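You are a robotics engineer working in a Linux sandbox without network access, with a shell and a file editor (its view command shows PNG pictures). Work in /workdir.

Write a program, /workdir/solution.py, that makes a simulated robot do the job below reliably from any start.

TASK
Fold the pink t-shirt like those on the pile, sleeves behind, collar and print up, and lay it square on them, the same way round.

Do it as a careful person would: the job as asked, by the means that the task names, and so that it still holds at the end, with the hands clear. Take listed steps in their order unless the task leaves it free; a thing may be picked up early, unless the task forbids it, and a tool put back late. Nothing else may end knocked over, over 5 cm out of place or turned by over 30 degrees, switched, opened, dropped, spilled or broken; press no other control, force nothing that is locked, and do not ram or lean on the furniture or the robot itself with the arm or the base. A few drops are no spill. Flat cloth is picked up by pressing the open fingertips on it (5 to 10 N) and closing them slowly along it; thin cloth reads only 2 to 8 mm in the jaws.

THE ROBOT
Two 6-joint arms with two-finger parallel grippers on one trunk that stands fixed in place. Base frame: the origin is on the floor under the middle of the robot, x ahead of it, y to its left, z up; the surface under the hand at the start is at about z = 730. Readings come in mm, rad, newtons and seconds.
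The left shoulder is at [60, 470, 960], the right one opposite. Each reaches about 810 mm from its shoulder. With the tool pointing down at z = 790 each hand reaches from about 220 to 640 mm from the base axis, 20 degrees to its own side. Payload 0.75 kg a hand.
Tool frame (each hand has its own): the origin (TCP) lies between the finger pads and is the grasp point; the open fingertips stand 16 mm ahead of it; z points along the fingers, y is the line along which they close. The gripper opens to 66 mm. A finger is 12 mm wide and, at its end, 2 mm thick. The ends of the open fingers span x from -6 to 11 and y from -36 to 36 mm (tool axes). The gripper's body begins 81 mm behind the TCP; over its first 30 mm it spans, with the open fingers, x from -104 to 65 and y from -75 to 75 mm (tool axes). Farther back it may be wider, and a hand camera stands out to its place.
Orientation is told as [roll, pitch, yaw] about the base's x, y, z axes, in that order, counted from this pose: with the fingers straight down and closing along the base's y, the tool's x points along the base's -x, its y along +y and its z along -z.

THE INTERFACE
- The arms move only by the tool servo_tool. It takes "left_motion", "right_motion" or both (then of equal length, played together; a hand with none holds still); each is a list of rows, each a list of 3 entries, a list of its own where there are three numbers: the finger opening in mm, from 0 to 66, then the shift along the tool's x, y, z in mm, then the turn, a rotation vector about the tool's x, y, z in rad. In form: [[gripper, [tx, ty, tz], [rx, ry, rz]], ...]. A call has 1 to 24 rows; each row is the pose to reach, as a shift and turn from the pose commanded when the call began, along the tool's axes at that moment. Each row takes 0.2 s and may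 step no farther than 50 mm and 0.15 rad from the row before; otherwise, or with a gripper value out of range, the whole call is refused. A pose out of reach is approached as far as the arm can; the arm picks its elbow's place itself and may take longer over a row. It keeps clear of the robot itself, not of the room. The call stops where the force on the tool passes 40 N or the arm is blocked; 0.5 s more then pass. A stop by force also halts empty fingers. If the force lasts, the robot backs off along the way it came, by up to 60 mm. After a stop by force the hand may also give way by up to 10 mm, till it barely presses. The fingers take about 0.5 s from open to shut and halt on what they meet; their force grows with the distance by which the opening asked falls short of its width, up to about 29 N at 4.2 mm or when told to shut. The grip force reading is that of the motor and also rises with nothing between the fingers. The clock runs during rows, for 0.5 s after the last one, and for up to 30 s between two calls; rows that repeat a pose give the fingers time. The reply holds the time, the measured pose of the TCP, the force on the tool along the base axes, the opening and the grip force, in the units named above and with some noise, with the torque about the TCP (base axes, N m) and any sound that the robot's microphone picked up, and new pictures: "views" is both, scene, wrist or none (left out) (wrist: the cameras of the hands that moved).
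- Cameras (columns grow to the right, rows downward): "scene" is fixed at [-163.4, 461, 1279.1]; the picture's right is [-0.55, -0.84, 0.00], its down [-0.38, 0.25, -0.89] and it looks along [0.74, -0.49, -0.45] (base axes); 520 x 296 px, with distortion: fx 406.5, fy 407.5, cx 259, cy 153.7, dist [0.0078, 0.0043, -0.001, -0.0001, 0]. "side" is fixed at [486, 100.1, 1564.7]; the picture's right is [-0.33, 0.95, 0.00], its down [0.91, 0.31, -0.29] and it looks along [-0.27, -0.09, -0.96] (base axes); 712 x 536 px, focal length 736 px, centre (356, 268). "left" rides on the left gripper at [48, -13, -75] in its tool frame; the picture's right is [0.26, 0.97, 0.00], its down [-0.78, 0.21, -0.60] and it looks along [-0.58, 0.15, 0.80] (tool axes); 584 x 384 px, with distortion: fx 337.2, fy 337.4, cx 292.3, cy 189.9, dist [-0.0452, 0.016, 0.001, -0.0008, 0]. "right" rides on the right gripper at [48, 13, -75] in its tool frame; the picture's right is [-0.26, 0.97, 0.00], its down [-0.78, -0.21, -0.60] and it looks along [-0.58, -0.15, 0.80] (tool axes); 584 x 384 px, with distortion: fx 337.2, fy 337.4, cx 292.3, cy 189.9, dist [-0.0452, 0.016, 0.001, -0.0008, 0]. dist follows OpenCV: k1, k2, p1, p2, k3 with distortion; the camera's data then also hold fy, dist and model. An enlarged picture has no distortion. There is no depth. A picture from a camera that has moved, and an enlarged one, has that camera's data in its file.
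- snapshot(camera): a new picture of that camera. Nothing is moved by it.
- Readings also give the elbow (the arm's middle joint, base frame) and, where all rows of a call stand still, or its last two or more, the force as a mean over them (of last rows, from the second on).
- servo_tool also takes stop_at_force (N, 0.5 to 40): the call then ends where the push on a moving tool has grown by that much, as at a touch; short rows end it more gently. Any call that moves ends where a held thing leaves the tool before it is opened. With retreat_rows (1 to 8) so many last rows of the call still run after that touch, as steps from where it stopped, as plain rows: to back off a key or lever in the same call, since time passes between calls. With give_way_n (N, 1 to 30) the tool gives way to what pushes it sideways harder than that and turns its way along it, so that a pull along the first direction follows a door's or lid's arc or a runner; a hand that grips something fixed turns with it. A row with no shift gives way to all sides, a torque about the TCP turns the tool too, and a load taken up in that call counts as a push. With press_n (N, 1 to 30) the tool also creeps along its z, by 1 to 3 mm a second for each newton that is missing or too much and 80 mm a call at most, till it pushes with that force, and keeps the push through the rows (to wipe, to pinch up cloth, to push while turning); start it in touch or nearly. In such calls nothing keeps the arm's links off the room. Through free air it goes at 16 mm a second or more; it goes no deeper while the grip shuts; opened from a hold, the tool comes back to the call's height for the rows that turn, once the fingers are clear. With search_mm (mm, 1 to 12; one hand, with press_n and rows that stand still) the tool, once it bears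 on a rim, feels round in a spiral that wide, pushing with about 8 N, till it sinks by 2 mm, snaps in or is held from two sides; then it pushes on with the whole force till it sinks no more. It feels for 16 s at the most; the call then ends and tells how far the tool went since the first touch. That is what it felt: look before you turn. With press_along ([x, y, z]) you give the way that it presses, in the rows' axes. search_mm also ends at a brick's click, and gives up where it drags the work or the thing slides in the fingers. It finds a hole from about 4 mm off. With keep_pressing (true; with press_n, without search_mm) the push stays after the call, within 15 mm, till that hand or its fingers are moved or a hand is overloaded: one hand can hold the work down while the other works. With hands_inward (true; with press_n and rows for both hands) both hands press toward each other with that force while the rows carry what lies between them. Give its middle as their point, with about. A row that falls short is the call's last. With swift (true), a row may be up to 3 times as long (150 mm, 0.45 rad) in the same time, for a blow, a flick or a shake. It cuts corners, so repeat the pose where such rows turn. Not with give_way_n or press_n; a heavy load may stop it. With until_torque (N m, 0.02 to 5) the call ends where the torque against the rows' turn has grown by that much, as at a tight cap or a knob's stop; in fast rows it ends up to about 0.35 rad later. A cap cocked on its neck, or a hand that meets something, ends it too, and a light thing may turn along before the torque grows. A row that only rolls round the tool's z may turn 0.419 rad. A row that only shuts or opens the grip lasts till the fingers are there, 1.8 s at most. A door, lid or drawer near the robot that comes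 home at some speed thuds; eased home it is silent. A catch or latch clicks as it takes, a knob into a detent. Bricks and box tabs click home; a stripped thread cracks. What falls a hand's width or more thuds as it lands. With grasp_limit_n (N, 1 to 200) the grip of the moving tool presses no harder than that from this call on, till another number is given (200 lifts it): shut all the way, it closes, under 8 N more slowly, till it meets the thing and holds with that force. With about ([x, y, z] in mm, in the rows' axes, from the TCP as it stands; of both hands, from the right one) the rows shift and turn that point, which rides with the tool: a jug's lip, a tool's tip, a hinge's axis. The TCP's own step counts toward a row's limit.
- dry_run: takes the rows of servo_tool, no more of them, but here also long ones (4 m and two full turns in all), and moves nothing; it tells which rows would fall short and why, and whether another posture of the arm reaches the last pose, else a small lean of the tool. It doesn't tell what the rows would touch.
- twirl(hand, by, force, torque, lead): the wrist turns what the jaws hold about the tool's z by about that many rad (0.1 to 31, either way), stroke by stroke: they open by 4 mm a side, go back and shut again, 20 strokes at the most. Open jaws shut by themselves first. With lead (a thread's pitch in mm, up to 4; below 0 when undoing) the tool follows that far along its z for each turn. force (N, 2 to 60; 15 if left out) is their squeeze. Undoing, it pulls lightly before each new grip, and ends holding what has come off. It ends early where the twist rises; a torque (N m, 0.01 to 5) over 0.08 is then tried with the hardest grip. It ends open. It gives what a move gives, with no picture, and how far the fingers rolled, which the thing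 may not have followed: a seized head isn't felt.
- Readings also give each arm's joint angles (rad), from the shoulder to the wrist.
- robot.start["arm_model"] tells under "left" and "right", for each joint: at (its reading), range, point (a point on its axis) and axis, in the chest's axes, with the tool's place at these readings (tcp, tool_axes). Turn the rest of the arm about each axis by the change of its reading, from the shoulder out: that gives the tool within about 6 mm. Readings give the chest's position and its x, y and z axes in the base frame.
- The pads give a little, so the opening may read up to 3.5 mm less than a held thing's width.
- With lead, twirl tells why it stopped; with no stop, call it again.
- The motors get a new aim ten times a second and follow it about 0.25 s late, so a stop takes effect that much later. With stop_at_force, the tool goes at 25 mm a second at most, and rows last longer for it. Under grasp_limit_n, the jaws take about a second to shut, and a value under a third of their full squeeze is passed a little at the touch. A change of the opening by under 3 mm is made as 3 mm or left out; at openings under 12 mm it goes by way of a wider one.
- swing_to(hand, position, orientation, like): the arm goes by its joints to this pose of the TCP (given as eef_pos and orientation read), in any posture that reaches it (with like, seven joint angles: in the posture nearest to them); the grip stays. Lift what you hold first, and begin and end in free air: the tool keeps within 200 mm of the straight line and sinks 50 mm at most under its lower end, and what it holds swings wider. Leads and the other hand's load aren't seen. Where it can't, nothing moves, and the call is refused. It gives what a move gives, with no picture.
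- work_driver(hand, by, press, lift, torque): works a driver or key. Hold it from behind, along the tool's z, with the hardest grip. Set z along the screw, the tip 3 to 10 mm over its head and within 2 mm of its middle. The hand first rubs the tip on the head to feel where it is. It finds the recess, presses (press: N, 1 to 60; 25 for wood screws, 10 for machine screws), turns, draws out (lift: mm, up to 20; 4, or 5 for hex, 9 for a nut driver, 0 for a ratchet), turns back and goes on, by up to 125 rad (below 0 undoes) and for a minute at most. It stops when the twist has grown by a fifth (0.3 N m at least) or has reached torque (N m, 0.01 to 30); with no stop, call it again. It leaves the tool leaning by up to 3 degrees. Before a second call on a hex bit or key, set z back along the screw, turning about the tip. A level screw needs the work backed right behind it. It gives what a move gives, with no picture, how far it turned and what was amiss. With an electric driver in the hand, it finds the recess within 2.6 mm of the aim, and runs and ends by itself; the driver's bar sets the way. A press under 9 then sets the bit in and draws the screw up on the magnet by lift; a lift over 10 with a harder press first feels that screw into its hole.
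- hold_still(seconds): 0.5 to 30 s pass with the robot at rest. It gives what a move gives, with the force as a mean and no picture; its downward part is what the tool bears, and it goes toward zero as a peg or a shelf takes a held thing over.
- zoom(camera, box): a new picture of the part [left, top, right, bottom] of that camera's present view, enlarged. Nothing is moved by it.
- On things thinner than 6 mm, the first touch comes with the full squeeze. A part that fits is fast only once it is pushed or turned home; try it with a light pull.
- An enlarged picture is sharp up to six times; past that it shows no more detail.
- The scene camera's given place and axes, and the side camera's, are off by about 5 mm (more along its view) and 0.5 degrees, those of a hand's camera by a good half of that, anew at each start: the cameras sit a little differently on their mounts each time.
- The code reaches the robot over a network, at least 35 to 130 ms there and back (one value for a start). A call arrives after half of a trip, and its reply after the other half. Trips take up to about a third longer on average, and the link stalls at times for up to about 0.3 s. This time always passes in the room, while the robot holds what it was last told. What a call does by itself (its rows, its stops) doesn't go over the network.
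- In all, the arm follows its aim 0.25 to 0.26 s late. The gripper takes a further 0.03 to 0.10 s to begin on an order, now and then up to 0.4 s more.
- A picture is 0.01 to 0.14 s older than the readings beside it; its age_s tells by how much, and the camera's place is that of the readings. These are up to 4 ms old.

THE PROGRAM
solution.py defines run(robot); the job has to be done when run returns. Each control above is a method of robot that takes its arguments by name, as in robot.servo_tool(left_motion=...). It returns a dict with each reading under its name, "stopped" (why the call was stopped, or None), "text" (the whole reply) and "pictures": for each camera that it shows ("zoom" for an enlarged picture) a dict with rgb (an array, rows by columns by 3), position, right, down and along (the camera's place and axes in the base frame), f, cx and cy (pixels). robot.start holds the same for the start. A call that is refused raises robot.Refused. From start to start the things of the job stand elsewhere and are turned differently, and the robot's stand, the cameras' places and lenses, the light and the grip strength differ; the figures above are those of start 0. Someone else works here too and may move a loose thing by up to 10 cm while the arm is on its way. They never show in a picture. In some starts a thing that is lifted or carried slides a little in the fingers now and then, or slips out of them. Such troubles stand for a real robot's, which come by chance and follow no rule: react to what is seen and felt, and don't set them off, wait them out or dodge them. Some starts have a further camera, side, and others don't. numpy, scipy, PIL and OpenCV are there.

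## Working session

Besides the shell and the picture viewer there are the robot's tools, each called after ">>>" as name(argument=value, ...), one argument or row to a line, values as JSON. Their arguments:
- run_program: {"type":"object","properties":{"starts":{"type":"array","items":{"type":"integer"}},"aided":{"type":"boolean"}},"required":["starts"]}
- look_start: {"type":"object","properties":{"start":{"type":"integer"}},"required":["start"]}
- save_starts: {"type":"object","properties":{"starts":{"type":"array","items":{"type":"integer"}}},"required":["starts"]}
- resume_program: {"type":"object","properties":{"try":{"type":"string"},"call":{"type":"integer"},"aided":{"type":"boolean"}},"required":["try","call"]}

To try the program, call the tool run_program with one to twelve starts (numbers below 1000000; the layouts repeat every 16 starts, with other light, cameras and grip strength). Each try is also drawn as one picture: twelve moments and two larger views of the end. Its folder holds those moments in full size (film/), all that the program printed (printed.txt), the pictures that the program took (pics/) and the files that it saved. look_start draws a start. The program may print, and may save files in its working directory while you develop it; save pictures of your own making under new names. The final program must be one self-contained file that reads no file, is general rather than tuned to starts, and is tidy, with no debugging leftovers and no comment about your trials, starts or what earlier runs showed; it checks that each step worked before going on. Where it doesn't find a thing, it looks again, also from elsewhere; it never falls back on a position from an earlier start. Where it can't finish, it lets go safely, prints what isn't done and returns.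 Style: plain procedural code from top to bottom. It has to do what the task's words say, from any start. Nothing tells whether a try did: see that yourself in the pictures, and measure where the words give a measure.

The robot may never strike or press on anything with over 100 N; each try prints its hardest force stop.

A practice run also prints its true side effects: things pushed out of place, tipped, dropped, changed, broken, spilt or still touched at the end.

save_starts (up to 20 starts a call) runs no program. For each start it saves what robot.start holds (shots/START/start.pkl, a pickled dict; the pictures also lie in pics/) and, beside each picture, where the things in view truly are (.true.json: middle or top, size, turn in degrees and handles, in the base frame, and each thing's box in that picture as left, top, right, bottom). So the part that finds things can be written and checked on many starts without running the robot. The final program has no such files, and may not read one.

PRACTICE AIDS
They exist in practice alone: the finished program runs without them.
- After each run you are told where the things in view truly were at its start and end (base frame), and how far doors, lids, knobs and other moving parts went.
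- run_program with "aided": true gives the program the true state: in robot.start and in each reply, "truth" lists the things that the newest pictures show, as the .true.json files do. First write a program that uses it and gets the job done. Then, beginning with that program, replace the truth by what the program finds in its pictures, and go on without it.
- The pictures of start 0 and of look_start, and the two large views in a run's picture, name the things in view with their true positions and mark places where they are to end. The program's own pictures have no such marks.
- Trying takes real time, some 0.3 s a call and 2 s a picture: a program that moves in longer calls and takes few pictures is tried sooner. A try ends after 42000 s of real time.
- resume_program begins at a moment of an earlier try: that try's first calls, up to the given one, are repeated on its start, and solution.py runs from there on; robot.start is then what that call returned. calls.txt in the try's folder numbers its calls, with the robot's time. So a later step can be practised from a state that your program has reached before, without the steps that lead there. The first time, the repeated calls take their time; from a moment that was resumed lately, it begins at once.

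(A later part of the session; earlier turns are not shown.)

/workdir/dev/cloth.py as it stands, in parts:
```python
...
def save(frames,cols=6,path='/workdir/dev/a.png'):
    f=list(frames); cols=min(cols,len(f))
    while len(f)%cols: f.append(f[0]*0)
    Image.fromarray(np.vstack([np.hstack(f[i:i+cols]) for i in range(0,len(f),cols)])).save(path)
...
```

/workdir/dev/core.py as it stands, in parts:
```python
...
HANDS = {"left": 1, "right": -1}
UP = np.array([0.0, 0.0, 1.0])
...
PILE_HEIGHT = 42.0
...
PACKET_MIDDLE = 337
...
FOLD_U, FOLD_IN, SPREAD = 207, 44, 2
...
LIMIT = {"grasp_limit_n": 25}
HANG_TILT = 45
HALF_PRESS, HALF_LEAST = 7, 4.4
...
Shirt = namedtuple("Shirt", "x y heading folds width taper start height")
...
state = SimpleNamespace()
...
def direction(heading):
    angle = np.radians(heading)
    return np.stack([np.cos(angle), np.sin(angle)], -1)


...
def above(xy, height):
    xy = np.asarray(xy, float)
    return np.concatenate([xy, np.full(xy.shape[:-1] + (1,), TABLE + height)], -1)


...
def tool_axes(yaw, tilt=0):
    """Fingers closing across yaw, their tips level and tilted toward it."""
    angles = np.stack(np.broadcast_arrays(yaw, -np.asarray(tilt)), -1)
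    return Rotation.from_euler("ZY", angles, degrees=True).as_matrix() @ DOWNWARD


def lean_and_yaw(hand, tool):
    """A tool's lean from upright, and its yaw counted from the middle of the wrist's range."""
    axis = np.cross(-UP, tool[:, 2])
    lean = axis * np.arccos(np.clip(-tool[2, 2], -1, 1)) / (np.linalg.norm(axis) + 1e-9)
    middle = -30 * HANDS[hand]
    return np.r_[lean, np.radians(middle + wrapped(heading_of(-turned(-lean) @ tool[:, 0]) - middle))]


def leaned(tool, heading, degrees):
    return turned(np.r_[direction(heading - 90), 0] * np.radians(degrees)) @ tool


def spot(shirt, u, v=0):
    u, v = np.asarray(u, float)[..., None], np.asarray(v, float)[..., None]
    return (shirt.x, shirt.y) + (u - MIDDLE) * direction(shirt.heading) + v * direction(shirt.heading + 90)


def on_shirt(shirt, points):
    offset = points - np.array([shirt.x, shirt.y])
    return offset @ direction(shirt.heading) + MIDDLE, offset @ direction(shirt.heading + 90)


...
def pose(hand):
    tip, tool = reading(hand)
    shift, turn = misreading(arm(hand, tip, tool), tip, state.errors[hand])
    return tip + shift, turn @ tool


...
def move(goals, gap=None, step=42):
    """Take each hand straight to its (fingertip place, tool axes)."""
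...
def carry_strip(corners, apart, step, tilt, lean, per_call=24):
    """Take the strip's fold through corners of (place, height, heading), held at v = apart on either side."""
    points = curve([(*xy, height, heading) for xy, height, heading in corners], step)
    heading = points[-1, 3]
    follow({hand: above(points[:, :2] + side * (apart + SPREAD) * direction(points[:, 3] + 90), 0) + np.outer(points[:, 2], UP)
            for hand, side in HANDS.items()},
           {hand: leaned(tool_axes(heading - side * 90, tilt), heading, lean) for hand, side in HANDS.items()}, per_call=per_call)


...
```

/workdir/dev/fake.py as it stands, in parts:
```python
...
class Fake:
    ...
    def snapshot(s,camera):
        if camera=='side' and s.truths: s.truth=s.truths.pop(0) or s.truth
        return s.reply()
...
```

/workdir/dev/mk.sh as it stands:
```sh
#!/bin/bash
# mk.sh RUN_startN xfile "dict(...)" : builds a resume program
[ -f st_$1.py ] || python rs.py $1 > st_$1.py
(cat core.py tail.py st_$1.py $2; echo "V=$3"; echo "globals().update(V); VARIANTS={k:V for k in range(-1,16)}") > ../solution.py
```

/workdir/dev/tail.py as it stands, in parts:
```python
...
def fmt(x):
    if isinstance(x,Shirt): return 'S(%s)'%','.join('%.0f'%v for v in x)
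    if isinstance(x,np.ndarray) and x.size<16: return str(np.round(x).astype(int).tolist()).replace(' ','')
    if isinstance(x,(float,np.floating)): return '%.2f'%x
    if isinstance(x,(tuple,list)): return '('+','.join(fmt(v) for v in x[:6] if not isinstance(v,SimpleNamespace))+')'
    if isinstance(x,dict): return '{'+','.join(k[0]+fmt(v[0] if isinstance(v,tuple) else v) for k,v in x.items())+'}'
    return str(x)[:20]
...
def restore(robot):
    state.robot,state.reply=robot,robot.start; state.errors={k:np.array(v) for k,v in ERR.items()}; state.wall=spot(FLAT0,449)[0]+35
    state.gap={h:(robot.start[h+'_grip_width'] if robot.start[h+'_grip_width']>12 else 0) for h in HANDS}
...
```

View /workdir/dev/a.png

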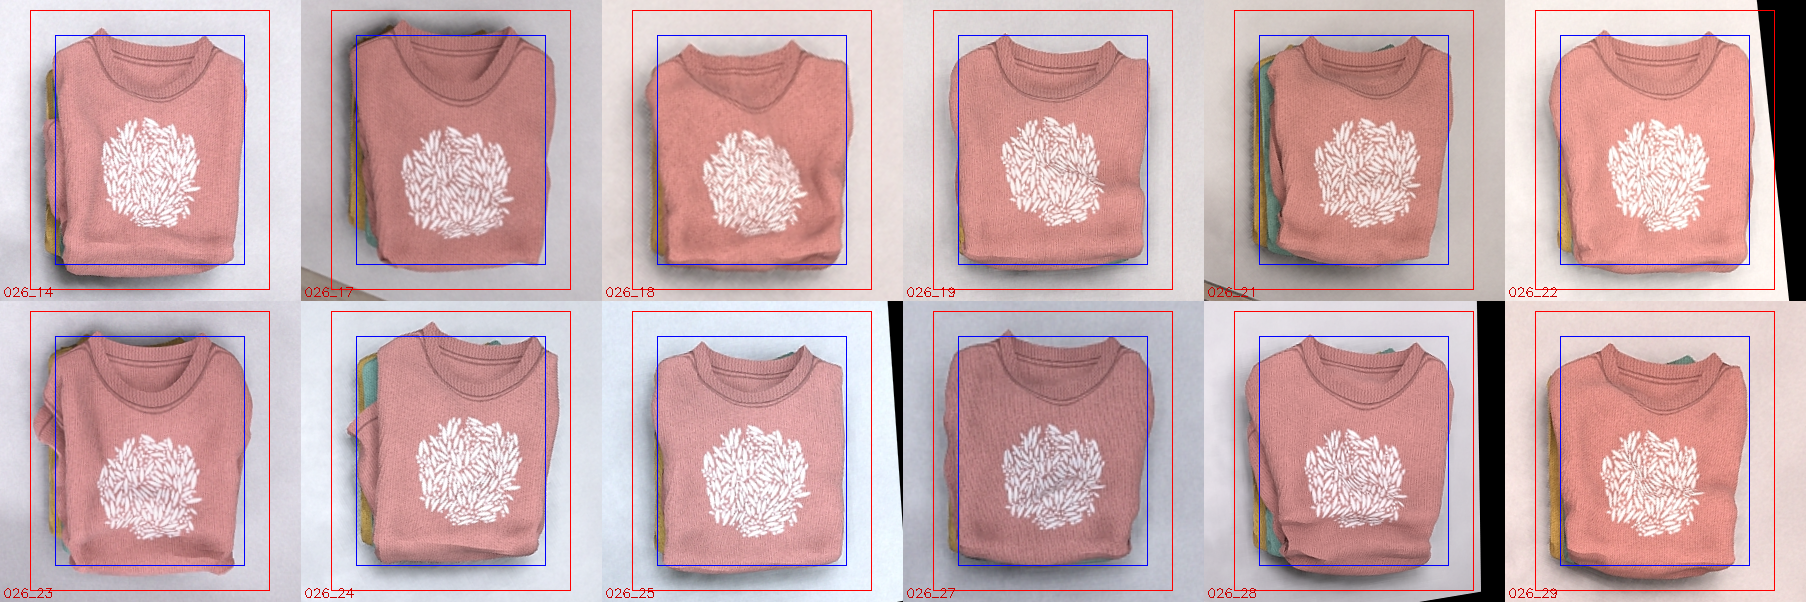

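```bash
cd /workdir/dev; grep -n "TRUE carry\|lean\|TRUE held\|pinch\|TRUE lay" ../runs/026_start23/log.txt | tail -12 | cut -c1-200; sed -n '/pinch.*True/,$p' ../runs/026_start23/log.txt | awk '/pinch/{n++} n>=3' | grep "^ *[0-9.]* *\. " | head -16 | cut -c1-130; ls ../runs/026_start23/pics | grep png | tail -32 | tr '\n' ' '; ls ../runs/026_start23/film; cat mont.py; cat x2.py
```

```text
77: 60.6 pinch ({l[480,224],r[471,-150]},44,2.50,10,6,[0,0]) -> True
136:119.8 pinch ({l[404,153],r[415,69]},50,4.40,10,7) -> True
139:121.5   lean ['[-39,-8,0,-84]', '[39,4,0,100]']
140:121.5   TRUE carry [[303,130,732],[317,62,732],[475,159,744],[468,89,731],[580,135,732]] [440,116,777] 871
144:125.6   lean ['[-44,-25,0,-75]', '[52,1,0,115]']
145:125.6   TRUE carry [[496,-35,859],[530,-165,861],[534,-66,904],[530,-111,880],[557,-104,852]] [529,-103,962] 1075
153:130.4   lean ['[-40,-24,0,-76]', '[46,5,0,114]']
154:130.4   TRUE carry [[429,-52,773],[461,-196,776],[461,-89,814],[454,-134,788],[502,-126,773]] [460,-126,874] 989
160:134.8   lean ['[-31,-13,0,-73]', '[39,1,0,113]']
161:134.8   TRUE carry [[422,-50,773],[461,-198,775],[438,-99,777],[445,-136,772],[499,-117,773]] [381,-151,784] 815
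163:134.8   TRUE held [[422,-50,773],[461,-198,775],[438,-99,777],[445,-136,772],[499,-117,773]] [381,-151,784] 815
181:153.1   TRUE lay_on_pile [[415,-42,765],[462,-201,776],[440,-103,777],[447,-140,773],[501,-122,773]] [383,-154,785] 815
121.5     . 5  l[420,161,856]w6.6/8F[-2,0,-3] r[432,71,853]w7.1/8F[2,2,-2]
125.6     . 16  l[510,-60,1062]w6.5/7F[-6,6,-2] r[535,-153,1058]w7.0/8F[9,4,1]
126.7     . 2  l[497,-71,1025]w6.5/7F[9,-9,2] r[525,-157,1037]w7.0/8F[9,2,1]
127.7     . 2  l[477,-75,1016]w6.5/7F[9,-9,1] r[504,-157,1019]w7.0/7F[8,2,1]
128.7     . 2  l[460,-80,998]w6.5/8F[8,-9,1] r[489,-163,997]w7.0/7F[8,2,0]
129.6     . 2  l[444,-86,978]w6.5/7F[6,-9,0] r[472,-168,978]w7.0/8F[7,0,1]
130.4     . 1  l[442,-85,972]w6.5/7F[5,-7,0] r[468,-170,972]w7.0/8F[7,2,-1]
132.0     . 4  l[389,-107,934]w6.5/8F[1,-1,2] r[419,-188,916]w7.0/8F[7,1,-2]
133.4     . 4  l[336,-123,849]w6.5/8F[1,-2,2] r[364,-204,851]w7.0/8F[5,1,-3]
134.8     . 4  l[289,-134,789]w6.3/7F[-2,8,3] r[319,-219,796]w7.0/8F[1,-1,4]
140.9     . 2  l[287,-136,788]w24.3/0F[-1,2,2] r[318,-219,795]w24.0/0F[0,0,1]
142.3     . 4  l[279,-114,836]w24.3/0F[3,-9,-2] r[314,-242,851]w24.0/0F[3,2,-3]
143.9     . 5  l[382,-4,852]w66.0/0F[-6,7,0] r[474,-276,844]w66.0/0F[-6,-2,1]
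145.1     . 3  l[387,-8,787]w66.0/0F[1,2,2] r[481,-268,787]w66.0/0F[0,0,3]
146.1     . 2  l[386,-4,768]w66.0/0F[0,1,1] r[475,-269,767]w66.0/0F[1,0,2]
147.2     . 2  l[394,-21,762]w66.0/0F[-6,9,1] r[463,-245,765]w66.0/0F[-2,-2,2]
080_right.png 081_scene.png 082_side.png 084_left.png 085_right.png 086_scene.png 095_left.png 096_right.png 097_scene.png 098_side.png 100_right.png 101_scene.png 110_right.png 111_side.png 114_scene.png 115_left.png 116_right.png 117_scene.png 128_side.png 131_side.png 137_side.png 142_side.png 143_side.png 144_scene.png 157_left.png 158_right.png 159_scene.png 160_side.png 162_side.png 171_side.png 174_right.png 176_side.png 00_0s.png
01_7s.png
02_22s.png
03_36s.png
04_48s.png
05_68s.png
06_82s.png
07_103s.png
08_112s.png
09_133s.png
10_153s.png
11_176s.png
import sys,glob,os,numpy as np,cv2
from PIL import Image
# mont.py run cols width [filters...]
run=sys.argv[1]; cols=int(sys.argv[2]); W=int(sys.argv[3]); flt=sys.argv[4:]
d=glob.glob(f'/workdir/runs/{run}*')[0]
fs=sorted(glob.glob(d+'/pics/*.png'))
def ok(f):
    b=os.path.basename(f)[:-4]; n=int(b.split('_')[0]); names=[x for x in flt if x[0].isalpha()]; rs=[x for x in flt if x[0].isdigit()]
    a=not names or any(b.endswith(x) for x in names)
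    c=not rs or any(int(r.split('-')[0])<=n<=int(r.split('-')[-1]) for r in rs)
    return a and c and (n>0 or rs)
fs=[f for f in fs if ok(f)]
H=int(W*0.7); ims=[]
for f in fs:
    im=np.array(Image.open(f).convert('RGB')); s=min(W/im.shape[1],H/im.shape[0])
    im=cv2.resize(im,None,fx=s,fy=s,interpolation=cv2.INTER_AREA if s<1 else cv2.INTER_CUBIC)[:H,:W]
    c=np.zeros((H,W,3),np.uint8); c[:im.shape[0],:im.shape[1]]=im
    cv2.putText(c,os.path.basename(f)[:-4],(3,14),0,0.5,(255,255,0),1); ims.append(c)
while len(ims)%cols: ims.append(np.zeros((H,W,3),np.uint8))
Image.fromarray(np.vstack([np.hstack(ims[i:i+cols]) for i in range(0,len(ims),cols)])).save('/workdir/dev/a.png')
print(len(fs))
PEEL=0; SPREAD=2; SQ=0; PEEK=False
def peek():
    if PEEK: c=(pose('left')[0]+pose('right')[0])/2; zoom_at(c-[0,0,min(120,c[2]-790)])
def square(pile,along,v,z,tilt=12):
    g={h:(spot(pile,PACKET_MIDDLE+along,s*140),tool_axes(pile.heading-s*90,tilt)) for h,s in HANDS.items()}
    hover(g,OPEN,PILE_HEIGHT); descend(g,OPEN,z)
    for w in (115,v,v): play({h:[(above(spot(pile,PACKET_MIDDLE+along,s*w),z),g[h][1],OPEN)]*2 for h,s in HANDS.items()})
    side('sq_in')
    play({h:[(above(spot(pile,PACKET_MIDDLE+along,s*w),zz),g[h][1],OPEN) for w,zz in ((v+15,z+3),(v+35,z+15),(v+40,z+50))] for h,s in HANDS.items()})
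def resumed(robot):
    restore(robot); state.pile=pile=PILE; shirt=STRIP; state.top='green'; gap=50
    apart = max(shirt.width - FOLD_IN, 50)
    places = {hand: spot(shirt, FOLD_U, s * apart) for hand, s in HANDS.items()}
    grips = {hand: (xy, level_tool(hand, xy, shirt.heading - HANDS[hand] * 90, 30)) for hand, xy in places.items()}
    hover(grips, gap); pinch(grips, gap, HALF_LEAST, shirt.height, HALF_PRESS); apart+=SPREAD-2
    at=lambda du,z:(spot(shirt,FOLD_U+du),z,shirt.heading)
    top, landed, low, down = ((spot(pile, PACKET_MIDDLE + along), PILE_HEIGHT + height, pile.heading) for along, height in ((135, 280), (65, 200), (-70, 50), (-96, 18)))
    carry_strip([at(0,20),at(PEEL*.6,130)],apart,30,36,4); peek()
    carry_strip([at(PEEL*.6,130),at(PEEL,220),at(PEEL*.8,300),at(PEEL*.6,327),top],apart,30,HANG_TILT,12); peek()
    carry_strip([top, landed], apart, 15, HANG_TILT, 12, per_call=2)
    carry_strip([landed, low, down], apart, 24, 33, 14, per_call=4)
    let_go(HANDS); stand_clear()
    if SQ: square(pile,*SQ); stand_clear()
```

```bash
cd /workdir/dev; cat > hg.py <<'E'
import re,glob,json,sys,numpy as np
# distance between the hem corners (and sleeve corners) through the half fold; hands' distance
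for run in sys.argv[1].split(','):
  for d in sorted(glob.glob(f'../runs/{run}_*'),key=lambda d:int(d.split('start')[1])):
    L=open(d+'/log.txt').read().split('\n'); out=[]; hd=[]; last=None; pin=None
    for i,l in enumerate(L):
        m=re.match(r' *[\d.]+ +\. .*l(\[[^]]*\])w([\d.]+).* r(\[[^]]*\])w([\d.]+)',l)
        if m: last=np.array(json.loads(m[1]))-json.loads(m[3])
        if ' pinch ' in l and ',50,' in l: hd=['%3.0f'%np.linalg.norm(last)]; out=out[:1]
        w=l.split()
        if len(w)>3 and w[1]=='TRUE' and w[2] in('slide_shirt','carry','lay_on_pile'):
            C=np.array(json.loads(w[3]),float)
            if w[2]=='slide_shirt': out=[]
            if w[2]=='carry': hd.append('%3.0f'%np.linalg.norm(last))
            out.append('%3.0f'%np.linalg.norm(C[0]-C[1]))
    print(run,d.split('start')[1].ljust(3),'hem',*out,'| hands',*hd)
E
python hg.py 023,024,025,026
```

```text
023 14  hem  99  98 125 133 189 191 | hands 119 107 116 106 107
023 17  hem  46  76  72  80  98  97 | hands  92  92  95  85  88
023 18  hem  70  95  81 102 115 115 | hands 102 106 109 103 105
023 19  hem  70  70  62  72  82  82 | hands 110 107 110 106 108
023 21  hem  52  82  80  84  98 100 | hands  87  89  91  85  84
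023 22  hem  78  93  64  69  72  72 | hands  99  94  97  91  90
023 23  hem  55  82 103 111 112 113 | hands  95  90  98  88  90
023 24  hem  81  82  54  52  47  47 | hands  93  91  95  89  90
023 25  hem  59  79 116 126 156 157 | hands 104  89 104  88  89
023 27  hem  51  51  57  82  75  74 | hands  89  78  80  77  76
023 28  hem  40  87 128 137 172 171 | hands  91  89  91  87  84
023 29  hem  58  95  87 106 111 113 | hands 102 102 107  99  97
024 14  hem  64  68  61  79  75  75 | hands 107 106 111 105 105
024 17  hem  39  56  49  66  75  75 | hands  92  92  94  90  95
024 18  hem  60  53  77  84 100 100 | hands 103 108 112 106 105
024 19  hem  57  54  64  65  86  86 | hands 100 104 107 103 104
024 21  hem 109 124 138 147 149 149 | hands 102 102 111 103 104
024 22  hem  69  88  65  68  84  84 | hands 103 102 105  99 100
024 23  hem  64  84 110 124 152 152 | hands  94  91  97  89  91
024 24  hem  52  84  50  46  59  59 | hands  90  89  99  89  88
024 25  hem  68  78  47  55  56  57 | hands  99  97 101  97  97
024 27  hem  68  77  60  67  78  78 | hands 112 111 117 108 109
024 28  hem  67  77  63  70  79  79 | hands  99 102 104  98  98
024 29  hem  60  73  69  81  83  85 | hands  96  97 103  96  95
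025 14  hem 117 122  92 108 114 112 | hands 108 106 113 105 106
025 17  hem 126 118 152 161 206 205 | hands 112 113 118 111 114
025 18  hem  97  95 152 165 179 174 | hands 110 115 119 110 112
025 19  hem 137 134 151 166 199 201 | hands 112 115 117 110 111
025 21  hem  81  82  81  88  95  93 | hands  98  98 101  97  95
025 22  hem 125 126 163 178 225 221 | hands 122 119 123 117 115
025 23  hem 108 102 117 125 159 163 | hands  96  97 103  96  97
025 24  hem 120 125 124 127 134 133 | hands 107 103 110 103 102
025 25  hem 108 118  88 105 123 126 | hands  95  96 100  94  92
025 27  hem 110 108  76  91  98  97 | hands 112 110 115 108 107
025 28  hem  89  90  82  87  94  94 | hands 103 107 111 103 103
025 29  hem 143 137 144 150 198 199 | hands 117 115 121 113 115
026 14  hem  71  65  97 114 141 141 | hands  91  89  97  88  88
026 17  hem  50  66  51  61  68  67 | hands  90  91  92  87  91
026 18  hem  55  54  62  76  93  90 | hands  93  95  99  92  93
026 19  hem  56  55  48  71  72  71 | hands  88  93  96  92  91
026 21  hem  31  37  52  62  65  66 | hands  93  91  96  88  87
026 22  hem  53  55  81 101 121 120 | hands  92  91  94  89  87
026 23  hem  71  69 134 148 153 166 | hands  84  91  96  89  90
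026 24  hem  63  59  84  90 115 117 | hands  90  89  95  88  89
026 25  hem  62  65  50  63  62  62 | hands  89  87  95  88  88
026 27  hem  69  72  71  79  98  97 | hands  96  97 101  92  94
026 28  hem  13  12  78  98  95  98 | hands  90  89  92  89  90
026 29  hem  51  50  76  75  82  82 | hands  94  89  99  88  91
```

```bash
cd /workdir/dev; grep -il "iron\|creas\|pat(" *.py; grep -i -n "iron\|creas\|def pat" *.py | head; python - <<'E'
import json,cv2,numpy as np,core
t=json.load(open('../runs/024_start14/pics/'+sorted(f for f in __import__('os').listdir('../runs/024_start14/pics') if f.endswith('side.true.json'))[-1])) if any(f.endswith('side.true.json') for f in __import__('os').listdir('../runs/024_start14/pics')) else json.load(open('../shots/14/pics/000_side.true.json'))
for x in t['things']:
    if 'shirt' in x['name']: print(x)
print(cv2.contourArea(core.OUTLINE)-50*333)
E
ls ../runs/024_start14; cat rs.py; head -c 600 st_017_start24.py
```

```text
v2.py
core.py:786:    def path(values):
core_024.py:766:    def path(values):
lib1.py:82:def path(goals,step=35,lean=True,**kw):
v2.py:5:def pat(pile,along,v,n=8):
{'name': 'stencilled pink t-shirt', 'centre': [449.0, -34.0, 732.0], 'corners': [[211.0, -191.0, 732.0], [553.0, -291.0, 733.0], [574.0, 213.0, 733.0], [225.0, 142.0, 732.0]], 'top_z': 739.0, 'own_corners': [[225.0, 142.0, 732.0], [211.0, -191.0, 732.0], [553.0, -291.0, 733.0], [574.0, 213.0, 733.0]], 'lies_open': 1.0, 'neck': [652.0, -43.0, 732.0], 'box': [160, 127, 562, 494]}
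{'name': 'folded green t-shirt', 'centre': [383.0, -454.0, 761.0], 'size': [189.0, 229.0, 21.0], 'yaw': -99.0, 'tilt': 0, 'foot_top_z': [751.0, 772.0], 'box': [662, 226, 712, 395]}
{'name': 'folded yellow t-shirt', 'centre': [393.0, -457.0, 740.0], 'size': [189.0, 229.0, 21.0], 'yaw': -101.0, 'tilt': 0, 'foot_top_z': [728.0, 752.0], 'box': [654, 223, 712, 396]}
159327.0
calls.txt
film
film.png
log.txt
pics
printed.txt
solution.py
# rs.py RUN_start -> python literals of the calibration and last estimates, for resumed experiments
import sys,glob,re,json,numpy as np,core
from core import *
from util import loadpic,shot
def literals(run):
    d='/workdir/runs/'+run; L=open(d+'/log.txt').read().split('\n')
    e=[l for l in L if 'ERRORS ' in l]
    if e: errors=e[0].split('ERRORS ')[1]
    else:
        s0=shot(int(run.split('start')[1])); state.errors={"left": np.zeros(15), "right": np.zeros(15), "scene": np.zeros(6)}; V=[]
        for f in [f for f in sorted(glob.glob(d+'/pics/*.png')) if '/000_' not in f][3:10]:
            c=f[:-4].split('_')[-1]; p=loadpic(f)
            if c in HANDS:
                ax=lambda p:np.array([p['right'],p['down'],p['along']]).T; q=s0['pictures'][c]; state.reply=s0; t0,R0=reading(c)
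                R=Rotation.from_matrix(ax(p)@ax(q).T@R0).as_matrix(); t=np.array(p['position'])-R@R0.T@(np.array(q['position'])-t0)
                state.reply={c+'_eef_pos':t-16*R[:,2],c+'_orientation':Rotation.from_matrix(R@DOWNWARD).as_euler('xyz')}
            V.append(describe(c,p))
        S=Shirt(*map(int,re.search(r'survey \(\) -> S\(([^)]*)',' '.join(L))[1].split(','))); print('#',calibrate(V,S)[:3],S[:3],file=sys.stderr)
        errors=str({k:np.round(v,5).tolist() for k,v in state.errors.items()})
    g=lambda n,k=-1:'Shirt(%s)'%re.findall(r'\d '+n+r' \([^\n]*-> S\(([^)]*)\)','\n'.join(L))[k]
    return f"ERR={errors}\nFLAT0={g('survey')}\nSTRIP={g('slide_shirt')}\nPILE={g('draw_pile')}\nHOME={g('find_pile')}\n"
if __name__=='__main__': print(literals(sys.argv[1]))
ERR={'left': [0.5553, 0.23845, 0.40298, -0.00345, -0.00228, -0.00336, -0.83476, 0.1198, 0.79421, 0.00418, -0.00545, -0.00869, -0.01111, 0.02257, -0.09695], 'right': [1.80628, -0.3572, 1.31934, 0.00241, -0.00024, -0.00014, -2.07486, 1.39813, -2.74556, 0.00951, -0.00026, -0.00387, -0.04031, -0.00101, -0.00944], 'scene': [2.2014, -1.05714, -0.56036, 0.00084, 0.01054, -0.00284]}
FLAT0=Shirt(407,-123,2,0,89,0,-50,2)
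STRIP=Shirt(435,104,13,2,88,-0,-50,10)
PILE=Shirt(282,-171,19,2,89,0,225,34)
HOME=Shirt(315,-589,5,2,89,0,225,34)
```

```bash
cd /workdir/dev; cat v2.py; grep -l "def pat" ../runs/*/solution.py; grep -n "" ../runs/026_start23/calls.txt | sed -n '108,122p' | cut -c1-110; cat ../runs/026_start23/pics/160_side.json | head -c 300; rm -f a.png; python mont.py 026_start23 4 450 128-160 side scene left right
```

```text
VARIANTS={0:{},1:dict(ROLL_IN=0),2:dict(SIDE_LIFT=150,SIDE_REACH=125),3:dict(SIDE_LIFT=170,SIDE_REACH=155),4:dict(SHOULDER_LINE=68),5:{},
 6:dict(SHOULDER_LINE=81),7:dict(ROLL_IN=28),8:{},9:dict(HALF_PRESS=9),12:dict(HEM_LINE=76,SHOULDER_LINE=70),14:dict(FOLD_IN=35)}
def clear(tag):
    move({'left':(np.array([330,330,1020.]),tool_axes(-60)),'right':(np.array([300,-470,1020.]),tool_axes(30))}); side(tag)
def pat(pile,along,v,n=8):
    places={h:spot(pile,PACKET_MIDDLE+along,s*v) for h,s in HANDS.items()}
    g={h:(xy,tool_axes(pile.heading-HANDS[h]*90,30)) for h,xy in places.items()}
    hover(g,50,PILE_HEIGHT+10); press_down(g,50,PILE_HEIGHT+14,n); shift_by(dict.fromkeys(HANDS,75*UP),step=35)
def ex():
    f=lay_on_pile
    def g(shirt,pile):
        r=f(shirt,pile); clear('packet')
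        if PAT: pat(pile,-80,62); side('pat1'); pat(pile,5,65); clear('patted')
        return r
    globals()['lay_on_pile']=g
EXTRA=[ex]; PAT=False
for k in(0,1,2,3,4,6,7): VARIANTS[k]['PAT']=True
../runs/006_start14/solution.py
../runs/006_start2/solution.py
../runs/006_start3/solution.py
../runs/006_start4/solution.py
../runs/007_start14/solution.py
../runs/007_start2/solution.py
../runs/008_start0/solution.py
../runs/008_start1/solution.py
../runs/008_start11/solution.py
../runs/008_start13/solution.py
../runs/008_start14/solution.py
../runs/008_start15/solution.py
../runs/008_start2/solution.py
../runs/008_start3/solution.py
../runs/008_start4/solution.py
../runs/008_start5/solution.py
../runs/008_start6/solution.py
../runs/008_start7/solution.py
../runs/009_start0/solution.py
../runs/009_start14/solution.py
../runs/009_start15/solution.py
../runs/009_start2/solution.py
../runs/009_start3/solution.py
../runs/009_start4/solution.py
../runs/010_start11/solution.py
../runs/010_start12/solution.py
../runs/010_start13/solution.py
../runs/010_start14/solution.py
../runs/010_start15/solution.py
../runs/010_start2/solution.py
../runs/010_start3/solution.py
../runs/010_start4/solution.py
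../runs/010_start5/solution.py
../runs/010_start6/solution.py
../runs/010_start8/solution.py
../runs/010_start9/solution.py
../runs/011_start0/solution.py
../runs/011_start12/solution.py
../runs/011_start4/solution.py
../runs/011_start6/solution.py
../runs/011_start7/solution.py
../runs/011_start9/solution.py
../runs/014_start0/solution.py
../runs/014_start1/solution.py
../runs/014_start12/solution.py
../runs/014_start14/solution.py
../runs/014_start2/solution.py
../runs/014_start3/solution.py
../runs/014_start4/solution.py
../runs/014_start5/solution.py
../runs/014_start6/solution.py
../runs/014_start7/solution.py
../runs/014_start8/solution.py
../runs/014_start9/solution.py
../runs/017_start16/solution.py
../runs/017_start17/solution.py
../runs/017_start18/solution.py
../runs/017_start20/solution.py
../runs/017_start22/solution.py
../runs/017_start24/solution.py
../runs/017_start25/solution.py
../runs/017_start26/solution.py
../runs/017_start27/solution.py
../runs/017_start28/solution.py
../runs/017_start29/solution.py
../runs/017_start31/solution.py
../runs/018_start24/solution.py
../runs/019_start24/solution.py
../runs/020_start24/solution.py
../runs/021_start24/solution.py
../runs/022_start24/solution.py
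../runs/023_start14/solution.py
../runs/023_start17/solution.py
../runs/023_start18/solution.py
../runs/023_start19/solution.py
../runs/023_start21/solution.py
../runs/023_start22/solution.py
../runs/023_start23/solution.py
../runs/023_start24/solution.py
../runs/023_start25/solution.py
../runs/023_start27/solution.py
../runs/023_start28/solution.py
../runs/023_start29/solution.py
../runs/024_start14/solution.py
../runs/024_start17/solution.py
../runs/024_start18/solution.py
../runs/024_start19/solution.py
../runs/024_start21/solution.py
../runs/024_start22/solution.py
../runs/024_start23/solution.py
../runs/024_start24/solution.py
../runs/024_start25/solution.py
../runs/024_start27/solution.py
../runs/024_start28/solution.py
../runs/024_start29/solution.py
../runs/025_start14/solution.py
../runs/025_start17/solution.py
../runs/025_start18/solution.py
../runs/025_start19/solution.py
../runs/025_start21/solution.py
../runs/025_start22/solution.py
../runs/025_start23/solution.py
../runs/025_start24/solution.py
../runs/025_start25/solution.py
../runs/025_start27/solution.py
../runs/025_start28/solution.py
../runs/025_start29/solution.py
../runs/026_start14/solution.py
../runs/026_start17/solution.py
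../runs/026_start18/solution.py
../runs/026_start19/solution.py
../runs/026_start21/solution.py
../runs/026_start22/solution.py
../runs/026_start23/solution.py
../runs/026_start24/solution.py
../runs/026_start25/solution.py
../runs/026_start27/solution.py
../runs/026_start28/solution.py
../runs/026_start29/solution.py
108:108 107.1 s servo_tool
109:109 108.2 s servo_tool
110:110 111.5 s servo_tool
111:111 118.7 s servo_tool
112:112 119.8 s servo_tool
113:113 121.5 s servo_tool
114:114 121.5 s snapshot
115:115 125.6 s servo_tool
116:116 125.6 s snapshot
117:117 126.7 s servo_tool
118:118 127.7 s servo_tool
119:119 128.7 s servo_tool
120:120 129.6 s servo_tool
121:121 130.4 s servo_tool
122:122 130.5 s snapshot
{"position": [552.0, 88.5, 1536.5], "right": [-0.2749, 0.9615, 0.0], "down": [0.8957, 0.2561, -0.3636], "along": [-0.3496, -0.0999, -0.9316], "f": 736.3, "cx": 356.0, "cy": 268.0, "age_s": 0.021}10
```

View /workdir/dev/a.png

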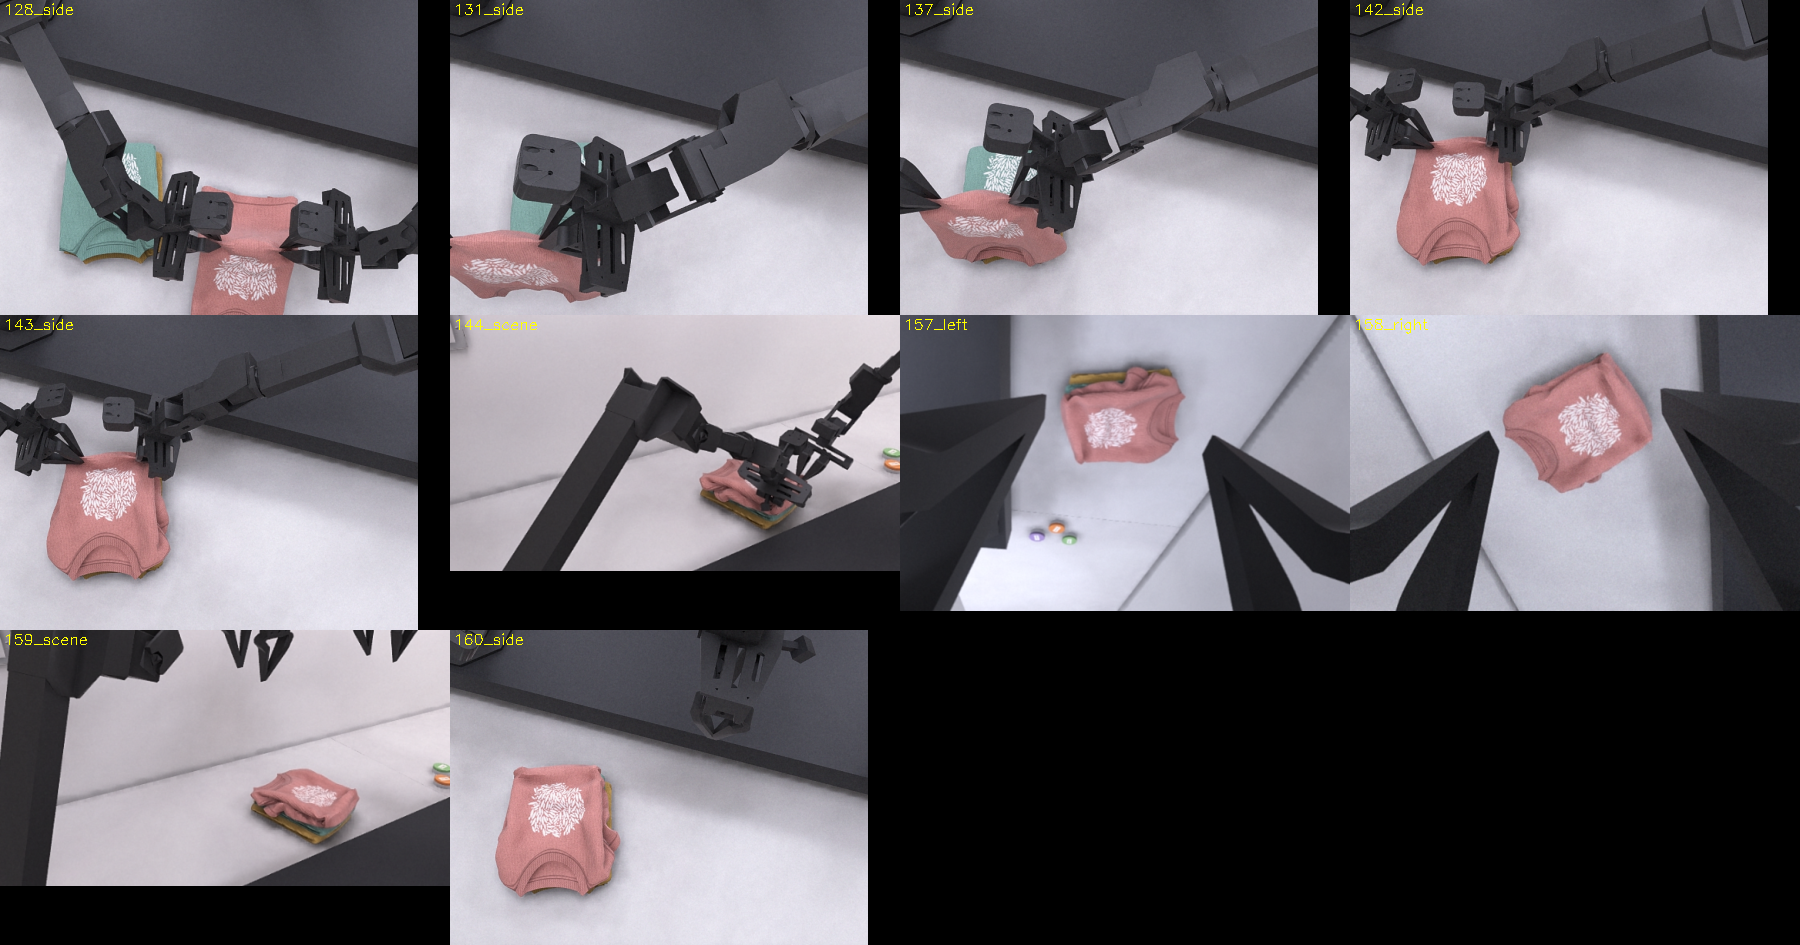

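```bash
cd /workdir/dev; python - <<'E'
s=open('core.py').read()
a='''{hand: leaned(tool_axes(heading - side * 90, tilt), heading, lean) for hand'''
assert a in s
s=s.replace(a,'''{hand: leaned(tool_axes(heading - side * (90 + TOE), tilt), heading, lean) for hand''').replace('HANG_TILT = 45','HANG_TILT, TOE = 45, 0')
open('core.py','w').write(s)
E
cat > x3.py <<'E'
def resumed(robot):
    global TOE,SPREAD
    restore(robot); state.pile=pile=PILE; apart=max(STRIP.width-FOLD_IN,42)
    top=(spot(pile,PACKET_MIDDLE+135),PILE_HEIGHT+280,pile.heading); P=(spot(pile,PACKET_MIDDLE+20)+[0,50],PILE_HEIGHT+275,pile.heading)
    def rep(tag):
        r=state.robot.snapshot(camera='side'); c=(pose('left')[0]+pose('right')[0])/2; E=np.array([[*direction(pile.heading),0],[*direction(pile.heading+90),0],UP])
        for t in r['truth']:
            if 'pink' in t['name']: print(tag,*[fmt(E@(np.array(p)-c)) for p in t['own_corners']+[t['neck']]],'d%.0f'%np.linalg.norm(pose('left')[0]-pose('right')[0]),*[fmt(np.degrees(lean_and_yaw(h,pose(h)[1]))) for h in HANDS])
    rep('top'); carry_strip([top,P],apart,20,45,12); rep('base')
    for toe,tilt,sp,lean in SEQ:
        TOE,SPREAD=toe,sp
        for k in range(2): move({h:(above(P[0]+s*(apart+sp)*direction(P[2]+90),P[1]),leaned(tool_axes(P[2]-s*(90+toe),tilt),P[2],lean)) for h,s in HANDS.items()})
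        rep((toe,tilt,sp,lean))
E
bash mk.sh 026_start23 x3.py "dict(SEQ=[(0,45,7,12),(0,45,2,12),(0,58,2,12),(0,32,2,12),(0,45,2,12),(14,45,2,12),(-14,45,2,12),(0,45,2,12),(0,45,2,-5),(0,45,2,28),(0,45,-5,12)])"; cat st_026_start23.py | tail -5
```

```text
FLAT0=Shirt(451,126,11,0,89,0,0,2)
STRIP=Shirt(427,114,8,2,81,-12,0,10)
PILE=Shirt(286,-185,19,2,89,0,225,34)
HOME=Shirt(323,-353,3,2,89,0,225,34)
```

>>> resume_program(
  try="026_start23",
  call=116,
  aided=true,
)

```text
start 23: the program ran to its end; ended at 156 s after 37 calls; force stops 0; side effects: shirt pile was pushed out of place; shirt is still touched; picture: runs/027_start23/film.png
truly, at the start (base frame, mm): stencilled pink t-shirt middle [463.0, 129.0, 732.0], its own corners (two of the hem, then the upper outer ends) [[204.0, 248.0, 732.0], [268.0, -79.0, 732.0], [624.0, -96.0, 732.0], [527.0, 399.0, 733.0]], the middle of its top edge [662.0, 169.0, 732.0], 100% lying open; folded green t-shirt middle [440.0, -347.0, 761.0], turned -86.0 degrees; folded yellow t-shirt middle [452.0, -340.0, 740.0], turned -89.0 degrees
truly, at the end (base frame, mm): stencilled pink t-shirt middle [417.0, -90.0, 946.0], its own corners (two of the hem, then the upper outer ends) [[369.0, -20.0, 844.0], [421.0, -167.0, 850.0], [421.0, -62.0, 877.0], [418.0, -95.0, 857.0]], the middle of its top edge [450.0, -91.0, 836.0], 12% lying open; folded green t-shirt middle [397.0, -148.0, 761.0], turned -71.0 degrees; folded yellow t-shirt middle [406.0, -139.0, 740.0], turned -74.0 degrees
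L 13 {'SEQ': [(0, 45, 7, 12), (0, 45, 2, 12), (0, 58, 2, 12), (0, 32, 2, 12), (0, 45, 2, 12), (14, 45, 2, 12), (-14, 45, 2, 12), (0, 45, 2, 12), (0, 45, 2, -5), (0, 45, 2, 28), (0, 45, -5, 12)]}
top [0,77,-201] [-12,-57,-199] [24,35,-156] [7,-7,-180] [34,-9,-208] d96 [-45,-25,0,-75] [52,1,0,115]
base [-3,81,-209] [-6,-70,-190] [24,31,-154] [9,-7,-190] [42,-27,-205] d87 [-39,-24,0,-76] [46,5,0,114]
(0, 45, 7, 12) [-9,84,-203] [-8,-70,-195] [18,32,-157] [1,-6,-183] [35,-14,-207] d97 [-40,-23,0,-76] [46,6,0,114]
(0, 45, 2, 12) [-8,83,-202] [-11,-71,-197] [20,30,-161] [2,-6,-183] [35,-11,-207] d90 [-40,-24,0,-76] [46,5,0,114]
(0, 58, 2, 12) [-6,62,-205] [-10,-45,-198] [20,38,-155] [15,-1,-183] [34,-7,-213] d87 [-53,-26,0,-77] [58,12,0,116]
(0, 32, 2, 12) [-16,104,-195] [-14,-99,-190] [15,-2,-175] [-4,17,-187] [35,-14,-203] d90 [-27,-21,0,-74] [34,0,0,112]
(0, 45, 2, 12) [-10,83,-205] [-8,-68,-195] [16,30,-161] [2,-4,-189] [39,-17,-208] d85 [-40,-24,0,-76] [46,6,0,114]
(14, 45, 2, 12) [0,91,-201] [-3,-84,-197] [15,20,-169] [-2,0,-186] [41,-13,-209] d89 [-41,-13,0,-90] [41,16,0,128]
(-14, 45, 2, 12) [-20,83,-203] [-17,-65,-198] [20,25,-164] [10,1,-187] [28,-11,-210] d89 [-36,-34,0,-62] [49,-5,0,99]
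(0, 45, 2, 12) [-11,91,-197] [-8,-71,-202] [15,31,-167] [-1,3,-183] [38,-2,-209] d90 [-41,-24,0,-76] [46,6,0,114]
(0, 45, 2, -5) [-25,89,-201] [-19,-82,-195] [11,21,-169] [-5,-2,-188] [29,-13,-212] d89 [-44,-10,0,-69] [41,18,0,107]
(0, 45, 2, 28) [-3,86,-203] [-5,-75,-199] [23,24,-165] [10,0,-186] [38,-12,-208] d87 [-37,-36,0,-83] [51,-5,0,121]
(0, 45, -5, 12) [-15,81,-203] [-14,-74,-197] [20,25,-170] [7,-4,-190] [38,-12,-211] d74 [-40,-23,0,-76] [46,6,0,114]
t 155.5
```

```bash
cd /workdir/dev; ls ../runs/027_start23/pics | grep side.png | tr '\n' ' '; rm -f a.png; python mont.py 027_start23 5 370 side; python - <<'E'
from PIL import Image;import glob,numpy as np
fs=sorted(glob.glob('../runs/027_start23/pics/*_side.png')); fs=fs[-12:]
ims=[np.array(Image.open(fs[k]).convert('RGB'))[230:536,40:440] for k in (2,3,4,5,6,7,9,11)]
Image.fromarray(np.vstack([np.hstack(ims[:4]),np.hstack(ims[4:])])).save('a.png')
E
```

```text
136_side.png 137_side.png 139_side.png 140_side.png 143_side.png 147_side.png 150_side.png 153_side.png 157_side.png 160_side.png 163_side.png 167_side.png 170_side.png 173_side.png 176_side.png 15
```

View /workdir/dev/a.png

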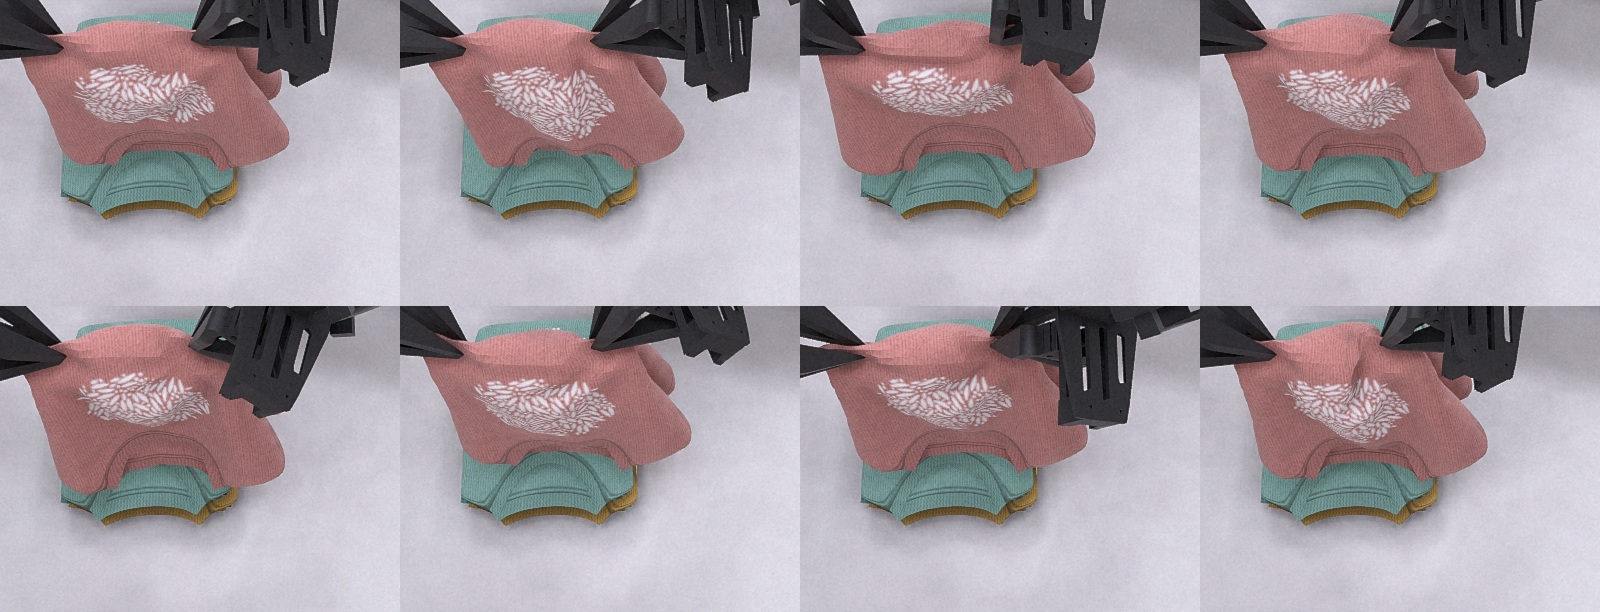

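```bash
cd /workdir/dev; cat > zf.py <<'E'
import re,glob,json,sys,numpy as np
from core import *
for st in sys.argv[2:]:
  for run in sys.argv[1].split(','):
    L=open(f'../runs/{run}_start{st}/log.txt').read().split('\n')
    i=[k for k,l in enumerate(L) if ' pinch ' in l][0]; j=[k for k,l in enumerate(L) if ' fold_side ' in l][0]
    S0,S=[Shirt(*map(float,x.split(','))) for x in re.findall(r'S\(([^)]*)\)',L[j])]; out=[]
    for l in L[i-1:j]:
        m=re.match(r' *[\d.]+ +\. (\d+).*l(\[[^]]*\])w([\d.]+).* r(\[[^]]*\])w([\d.]+)',l)
        if m and len(out)<3:
            P=np.array([json.loads(m[2]),json.loads(m[4])],float); u,v=on_shirt(S0,P[:,:2]); out.append('%s: u%3.0f,%3.0f v%3.0f,%3.0f z%3.0f,%3.0f'%(m[1],*u,*v,*(P[:,2]-730)))
    C=np.array(json.loads(L[j+1].split()[3]),float); u,v=on_shirt(S0,C[:,:2])
    print(run,st,*out,'| sleeve u%3.0f v%3.0f z%d hem v%3.0f far %3.0f'%(u[3],v[3],C[3,2]-730,v[0],v[2]))
E
python zf.py 023,024,025,026 17 19 22 14 25
```

```text
023 17 3: u402, 24 v 81, 90 z 27, 21 9: u399, 25 v-69,-62 z164,165 9: u404, 26 v 71, 81 z 11,  8 | sleeve u333 v-30 z1 hem v 61 far -243
024 17 3: u402, 23 v 81, 88 z 27, 21 9: u401, 25 v-69,-63 z162,165 9: u404, 25 v 71, 82 z 11,  7 | sleeve u339 v-27 z1 hem v 53 far -245
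025 17 3: u400, 27 v 80, 89 z 28, 22 9: u400, 27 v-69,-61 z163,165 10: u403, 26 v 85, 97 z 11,  9 | sleeve u348 v 60 z1 hem v 85 far -241
026 17 3: u400, 18 v 68, 78 z 27, 21 10: u399, 19 v-98,-91 z183,186 11: u402, 19 v 70, 80 z 10,  7 | sleeve u341 v -6 z1 hem v 50 far -243
023 19 3: u404, 19 v 78, 88 z 26, 25 9: u398, 27 v-72,-63 z163,165 9: u404, 28 v 74, 82 z  9, 14 | sleeve u363 v-38 z1 hem v 50 far -254
024 19 3: u404, 20 v 78, 87 z 26, 24 9: u398, 24 v-70,-60 z165,166 9: u404, 30 v 73, 81 z  8, 14 | sleeve u356 v-43 z1 hem v 56 far -252
025 19 3: u401, 21 v 79, 87 z 26, 24 9: u398, 26 v-73,-65 z165,166 10: u401, 26 v 99,106 z  8, 10 | sleeve u340 v 44 z1 hem v 78 far -238
026 19 3: u400, 15 v 71, 76 z 27, 25 10: u400, 21 v-86,-83 z177,178 10: u400, 20 v 75, 75 z  9, 12 | sleeve u348 v 35 z1 hem v 41 far -251
023 22 3: u401, 23 v 80, 84 z 29, 26 9: u403, 25 v-69,-60 z163,164 9: u401, 23 v 72, 78 z  8, 10 | sleeve u361 v-23 z2 hem v 35 far -248
024 22 3: u402, 21 v 79, 84 z 30, 26 9: u402, 25 v-69,-62 z162,165 9: u401, 25 v 71, 78 z  8,  9 | sleeve u364 v-28 z1 hem v 56 far -248
025 22 3: u398, 23 v 79, 86 z 29, 25 9: u403, 27 v-69,-61 z162,165 10: u399, 26 v 88, 94 z  9, 11 | sleeve u349 v 17 z1 hem v 83 far -243
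026 22 3: u398, 18 v 76, 76 z 29, 27 10: u400, 19 v-84,-78 z175,175 10: u399, 17 v 69, 72 z  9, 10 | sleeve u347 v -6 z1 hem v 35 far -243
023 14 3: u404, 24 v 79, 88 z 29, 26 9: u401, 24 v-71,-62 z165,166 9: u402, 28 v 72, 81 z 10, 12 | sleeve u359 v-32 z1 hem v 63 far -245
024 14 3: u403, 22 v 81, 87 z 29, 24 9: u402, 27 v-69,-64 z165,168 9: u402, 28 v 74, 78 z  9, 13 | sleeve u355 v-35 z2 hem v 53 far -241
025 14 3: u400, 28 v 79, 87 z 29, 24 9: u400, 29 v-70,-62 z164,167 10: u402, 29 v 87, 95 z 10,  9 | sleeve u334 v-10 z1 hem v 80 far -238
026 14 3: u401, 23 v 73, 79 z 28, 25 10: u401, 23 v-87,-82 z179,180 10: u401, 21 v 69, 78 z 10,  9 | sleeve u342 v -6 z1 hem v 46 far -240
023 25 3: u402, 23 v 79, 85 z 28, 26 9: u399, 25 v-70,-63 z165,163 9: u402, 23 v 73, 79 z  9,  9 | sleeve u348 v 64 z1 hem v 34 far -249
024 25 3: u404, 22 v 79, 86 z 28, 25 9: u399, 25 v-71,-60 z165,164 9: u404, 26 v 71, 81 z  9,  8 | sleeve u350 v-12 z1 hem v 44 far -248
025 25 3: u400, 27 v 79, 86 z 28, 26 9: u397, 25 v-71,-60 z164,162 10: u400, 26 v 86, 96 z 10, 11 | sleeve u343 v-30 z1 hem v 76 far -241
026 25 3: u403, 22 v 73, 78 z 28, 26 10: u398, 19 v-85,-79 z177,176 10: u403, 22 v 68, 74 z  9, 11 | sleeve u344 v-42 z1 hem v 35 far -246
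```

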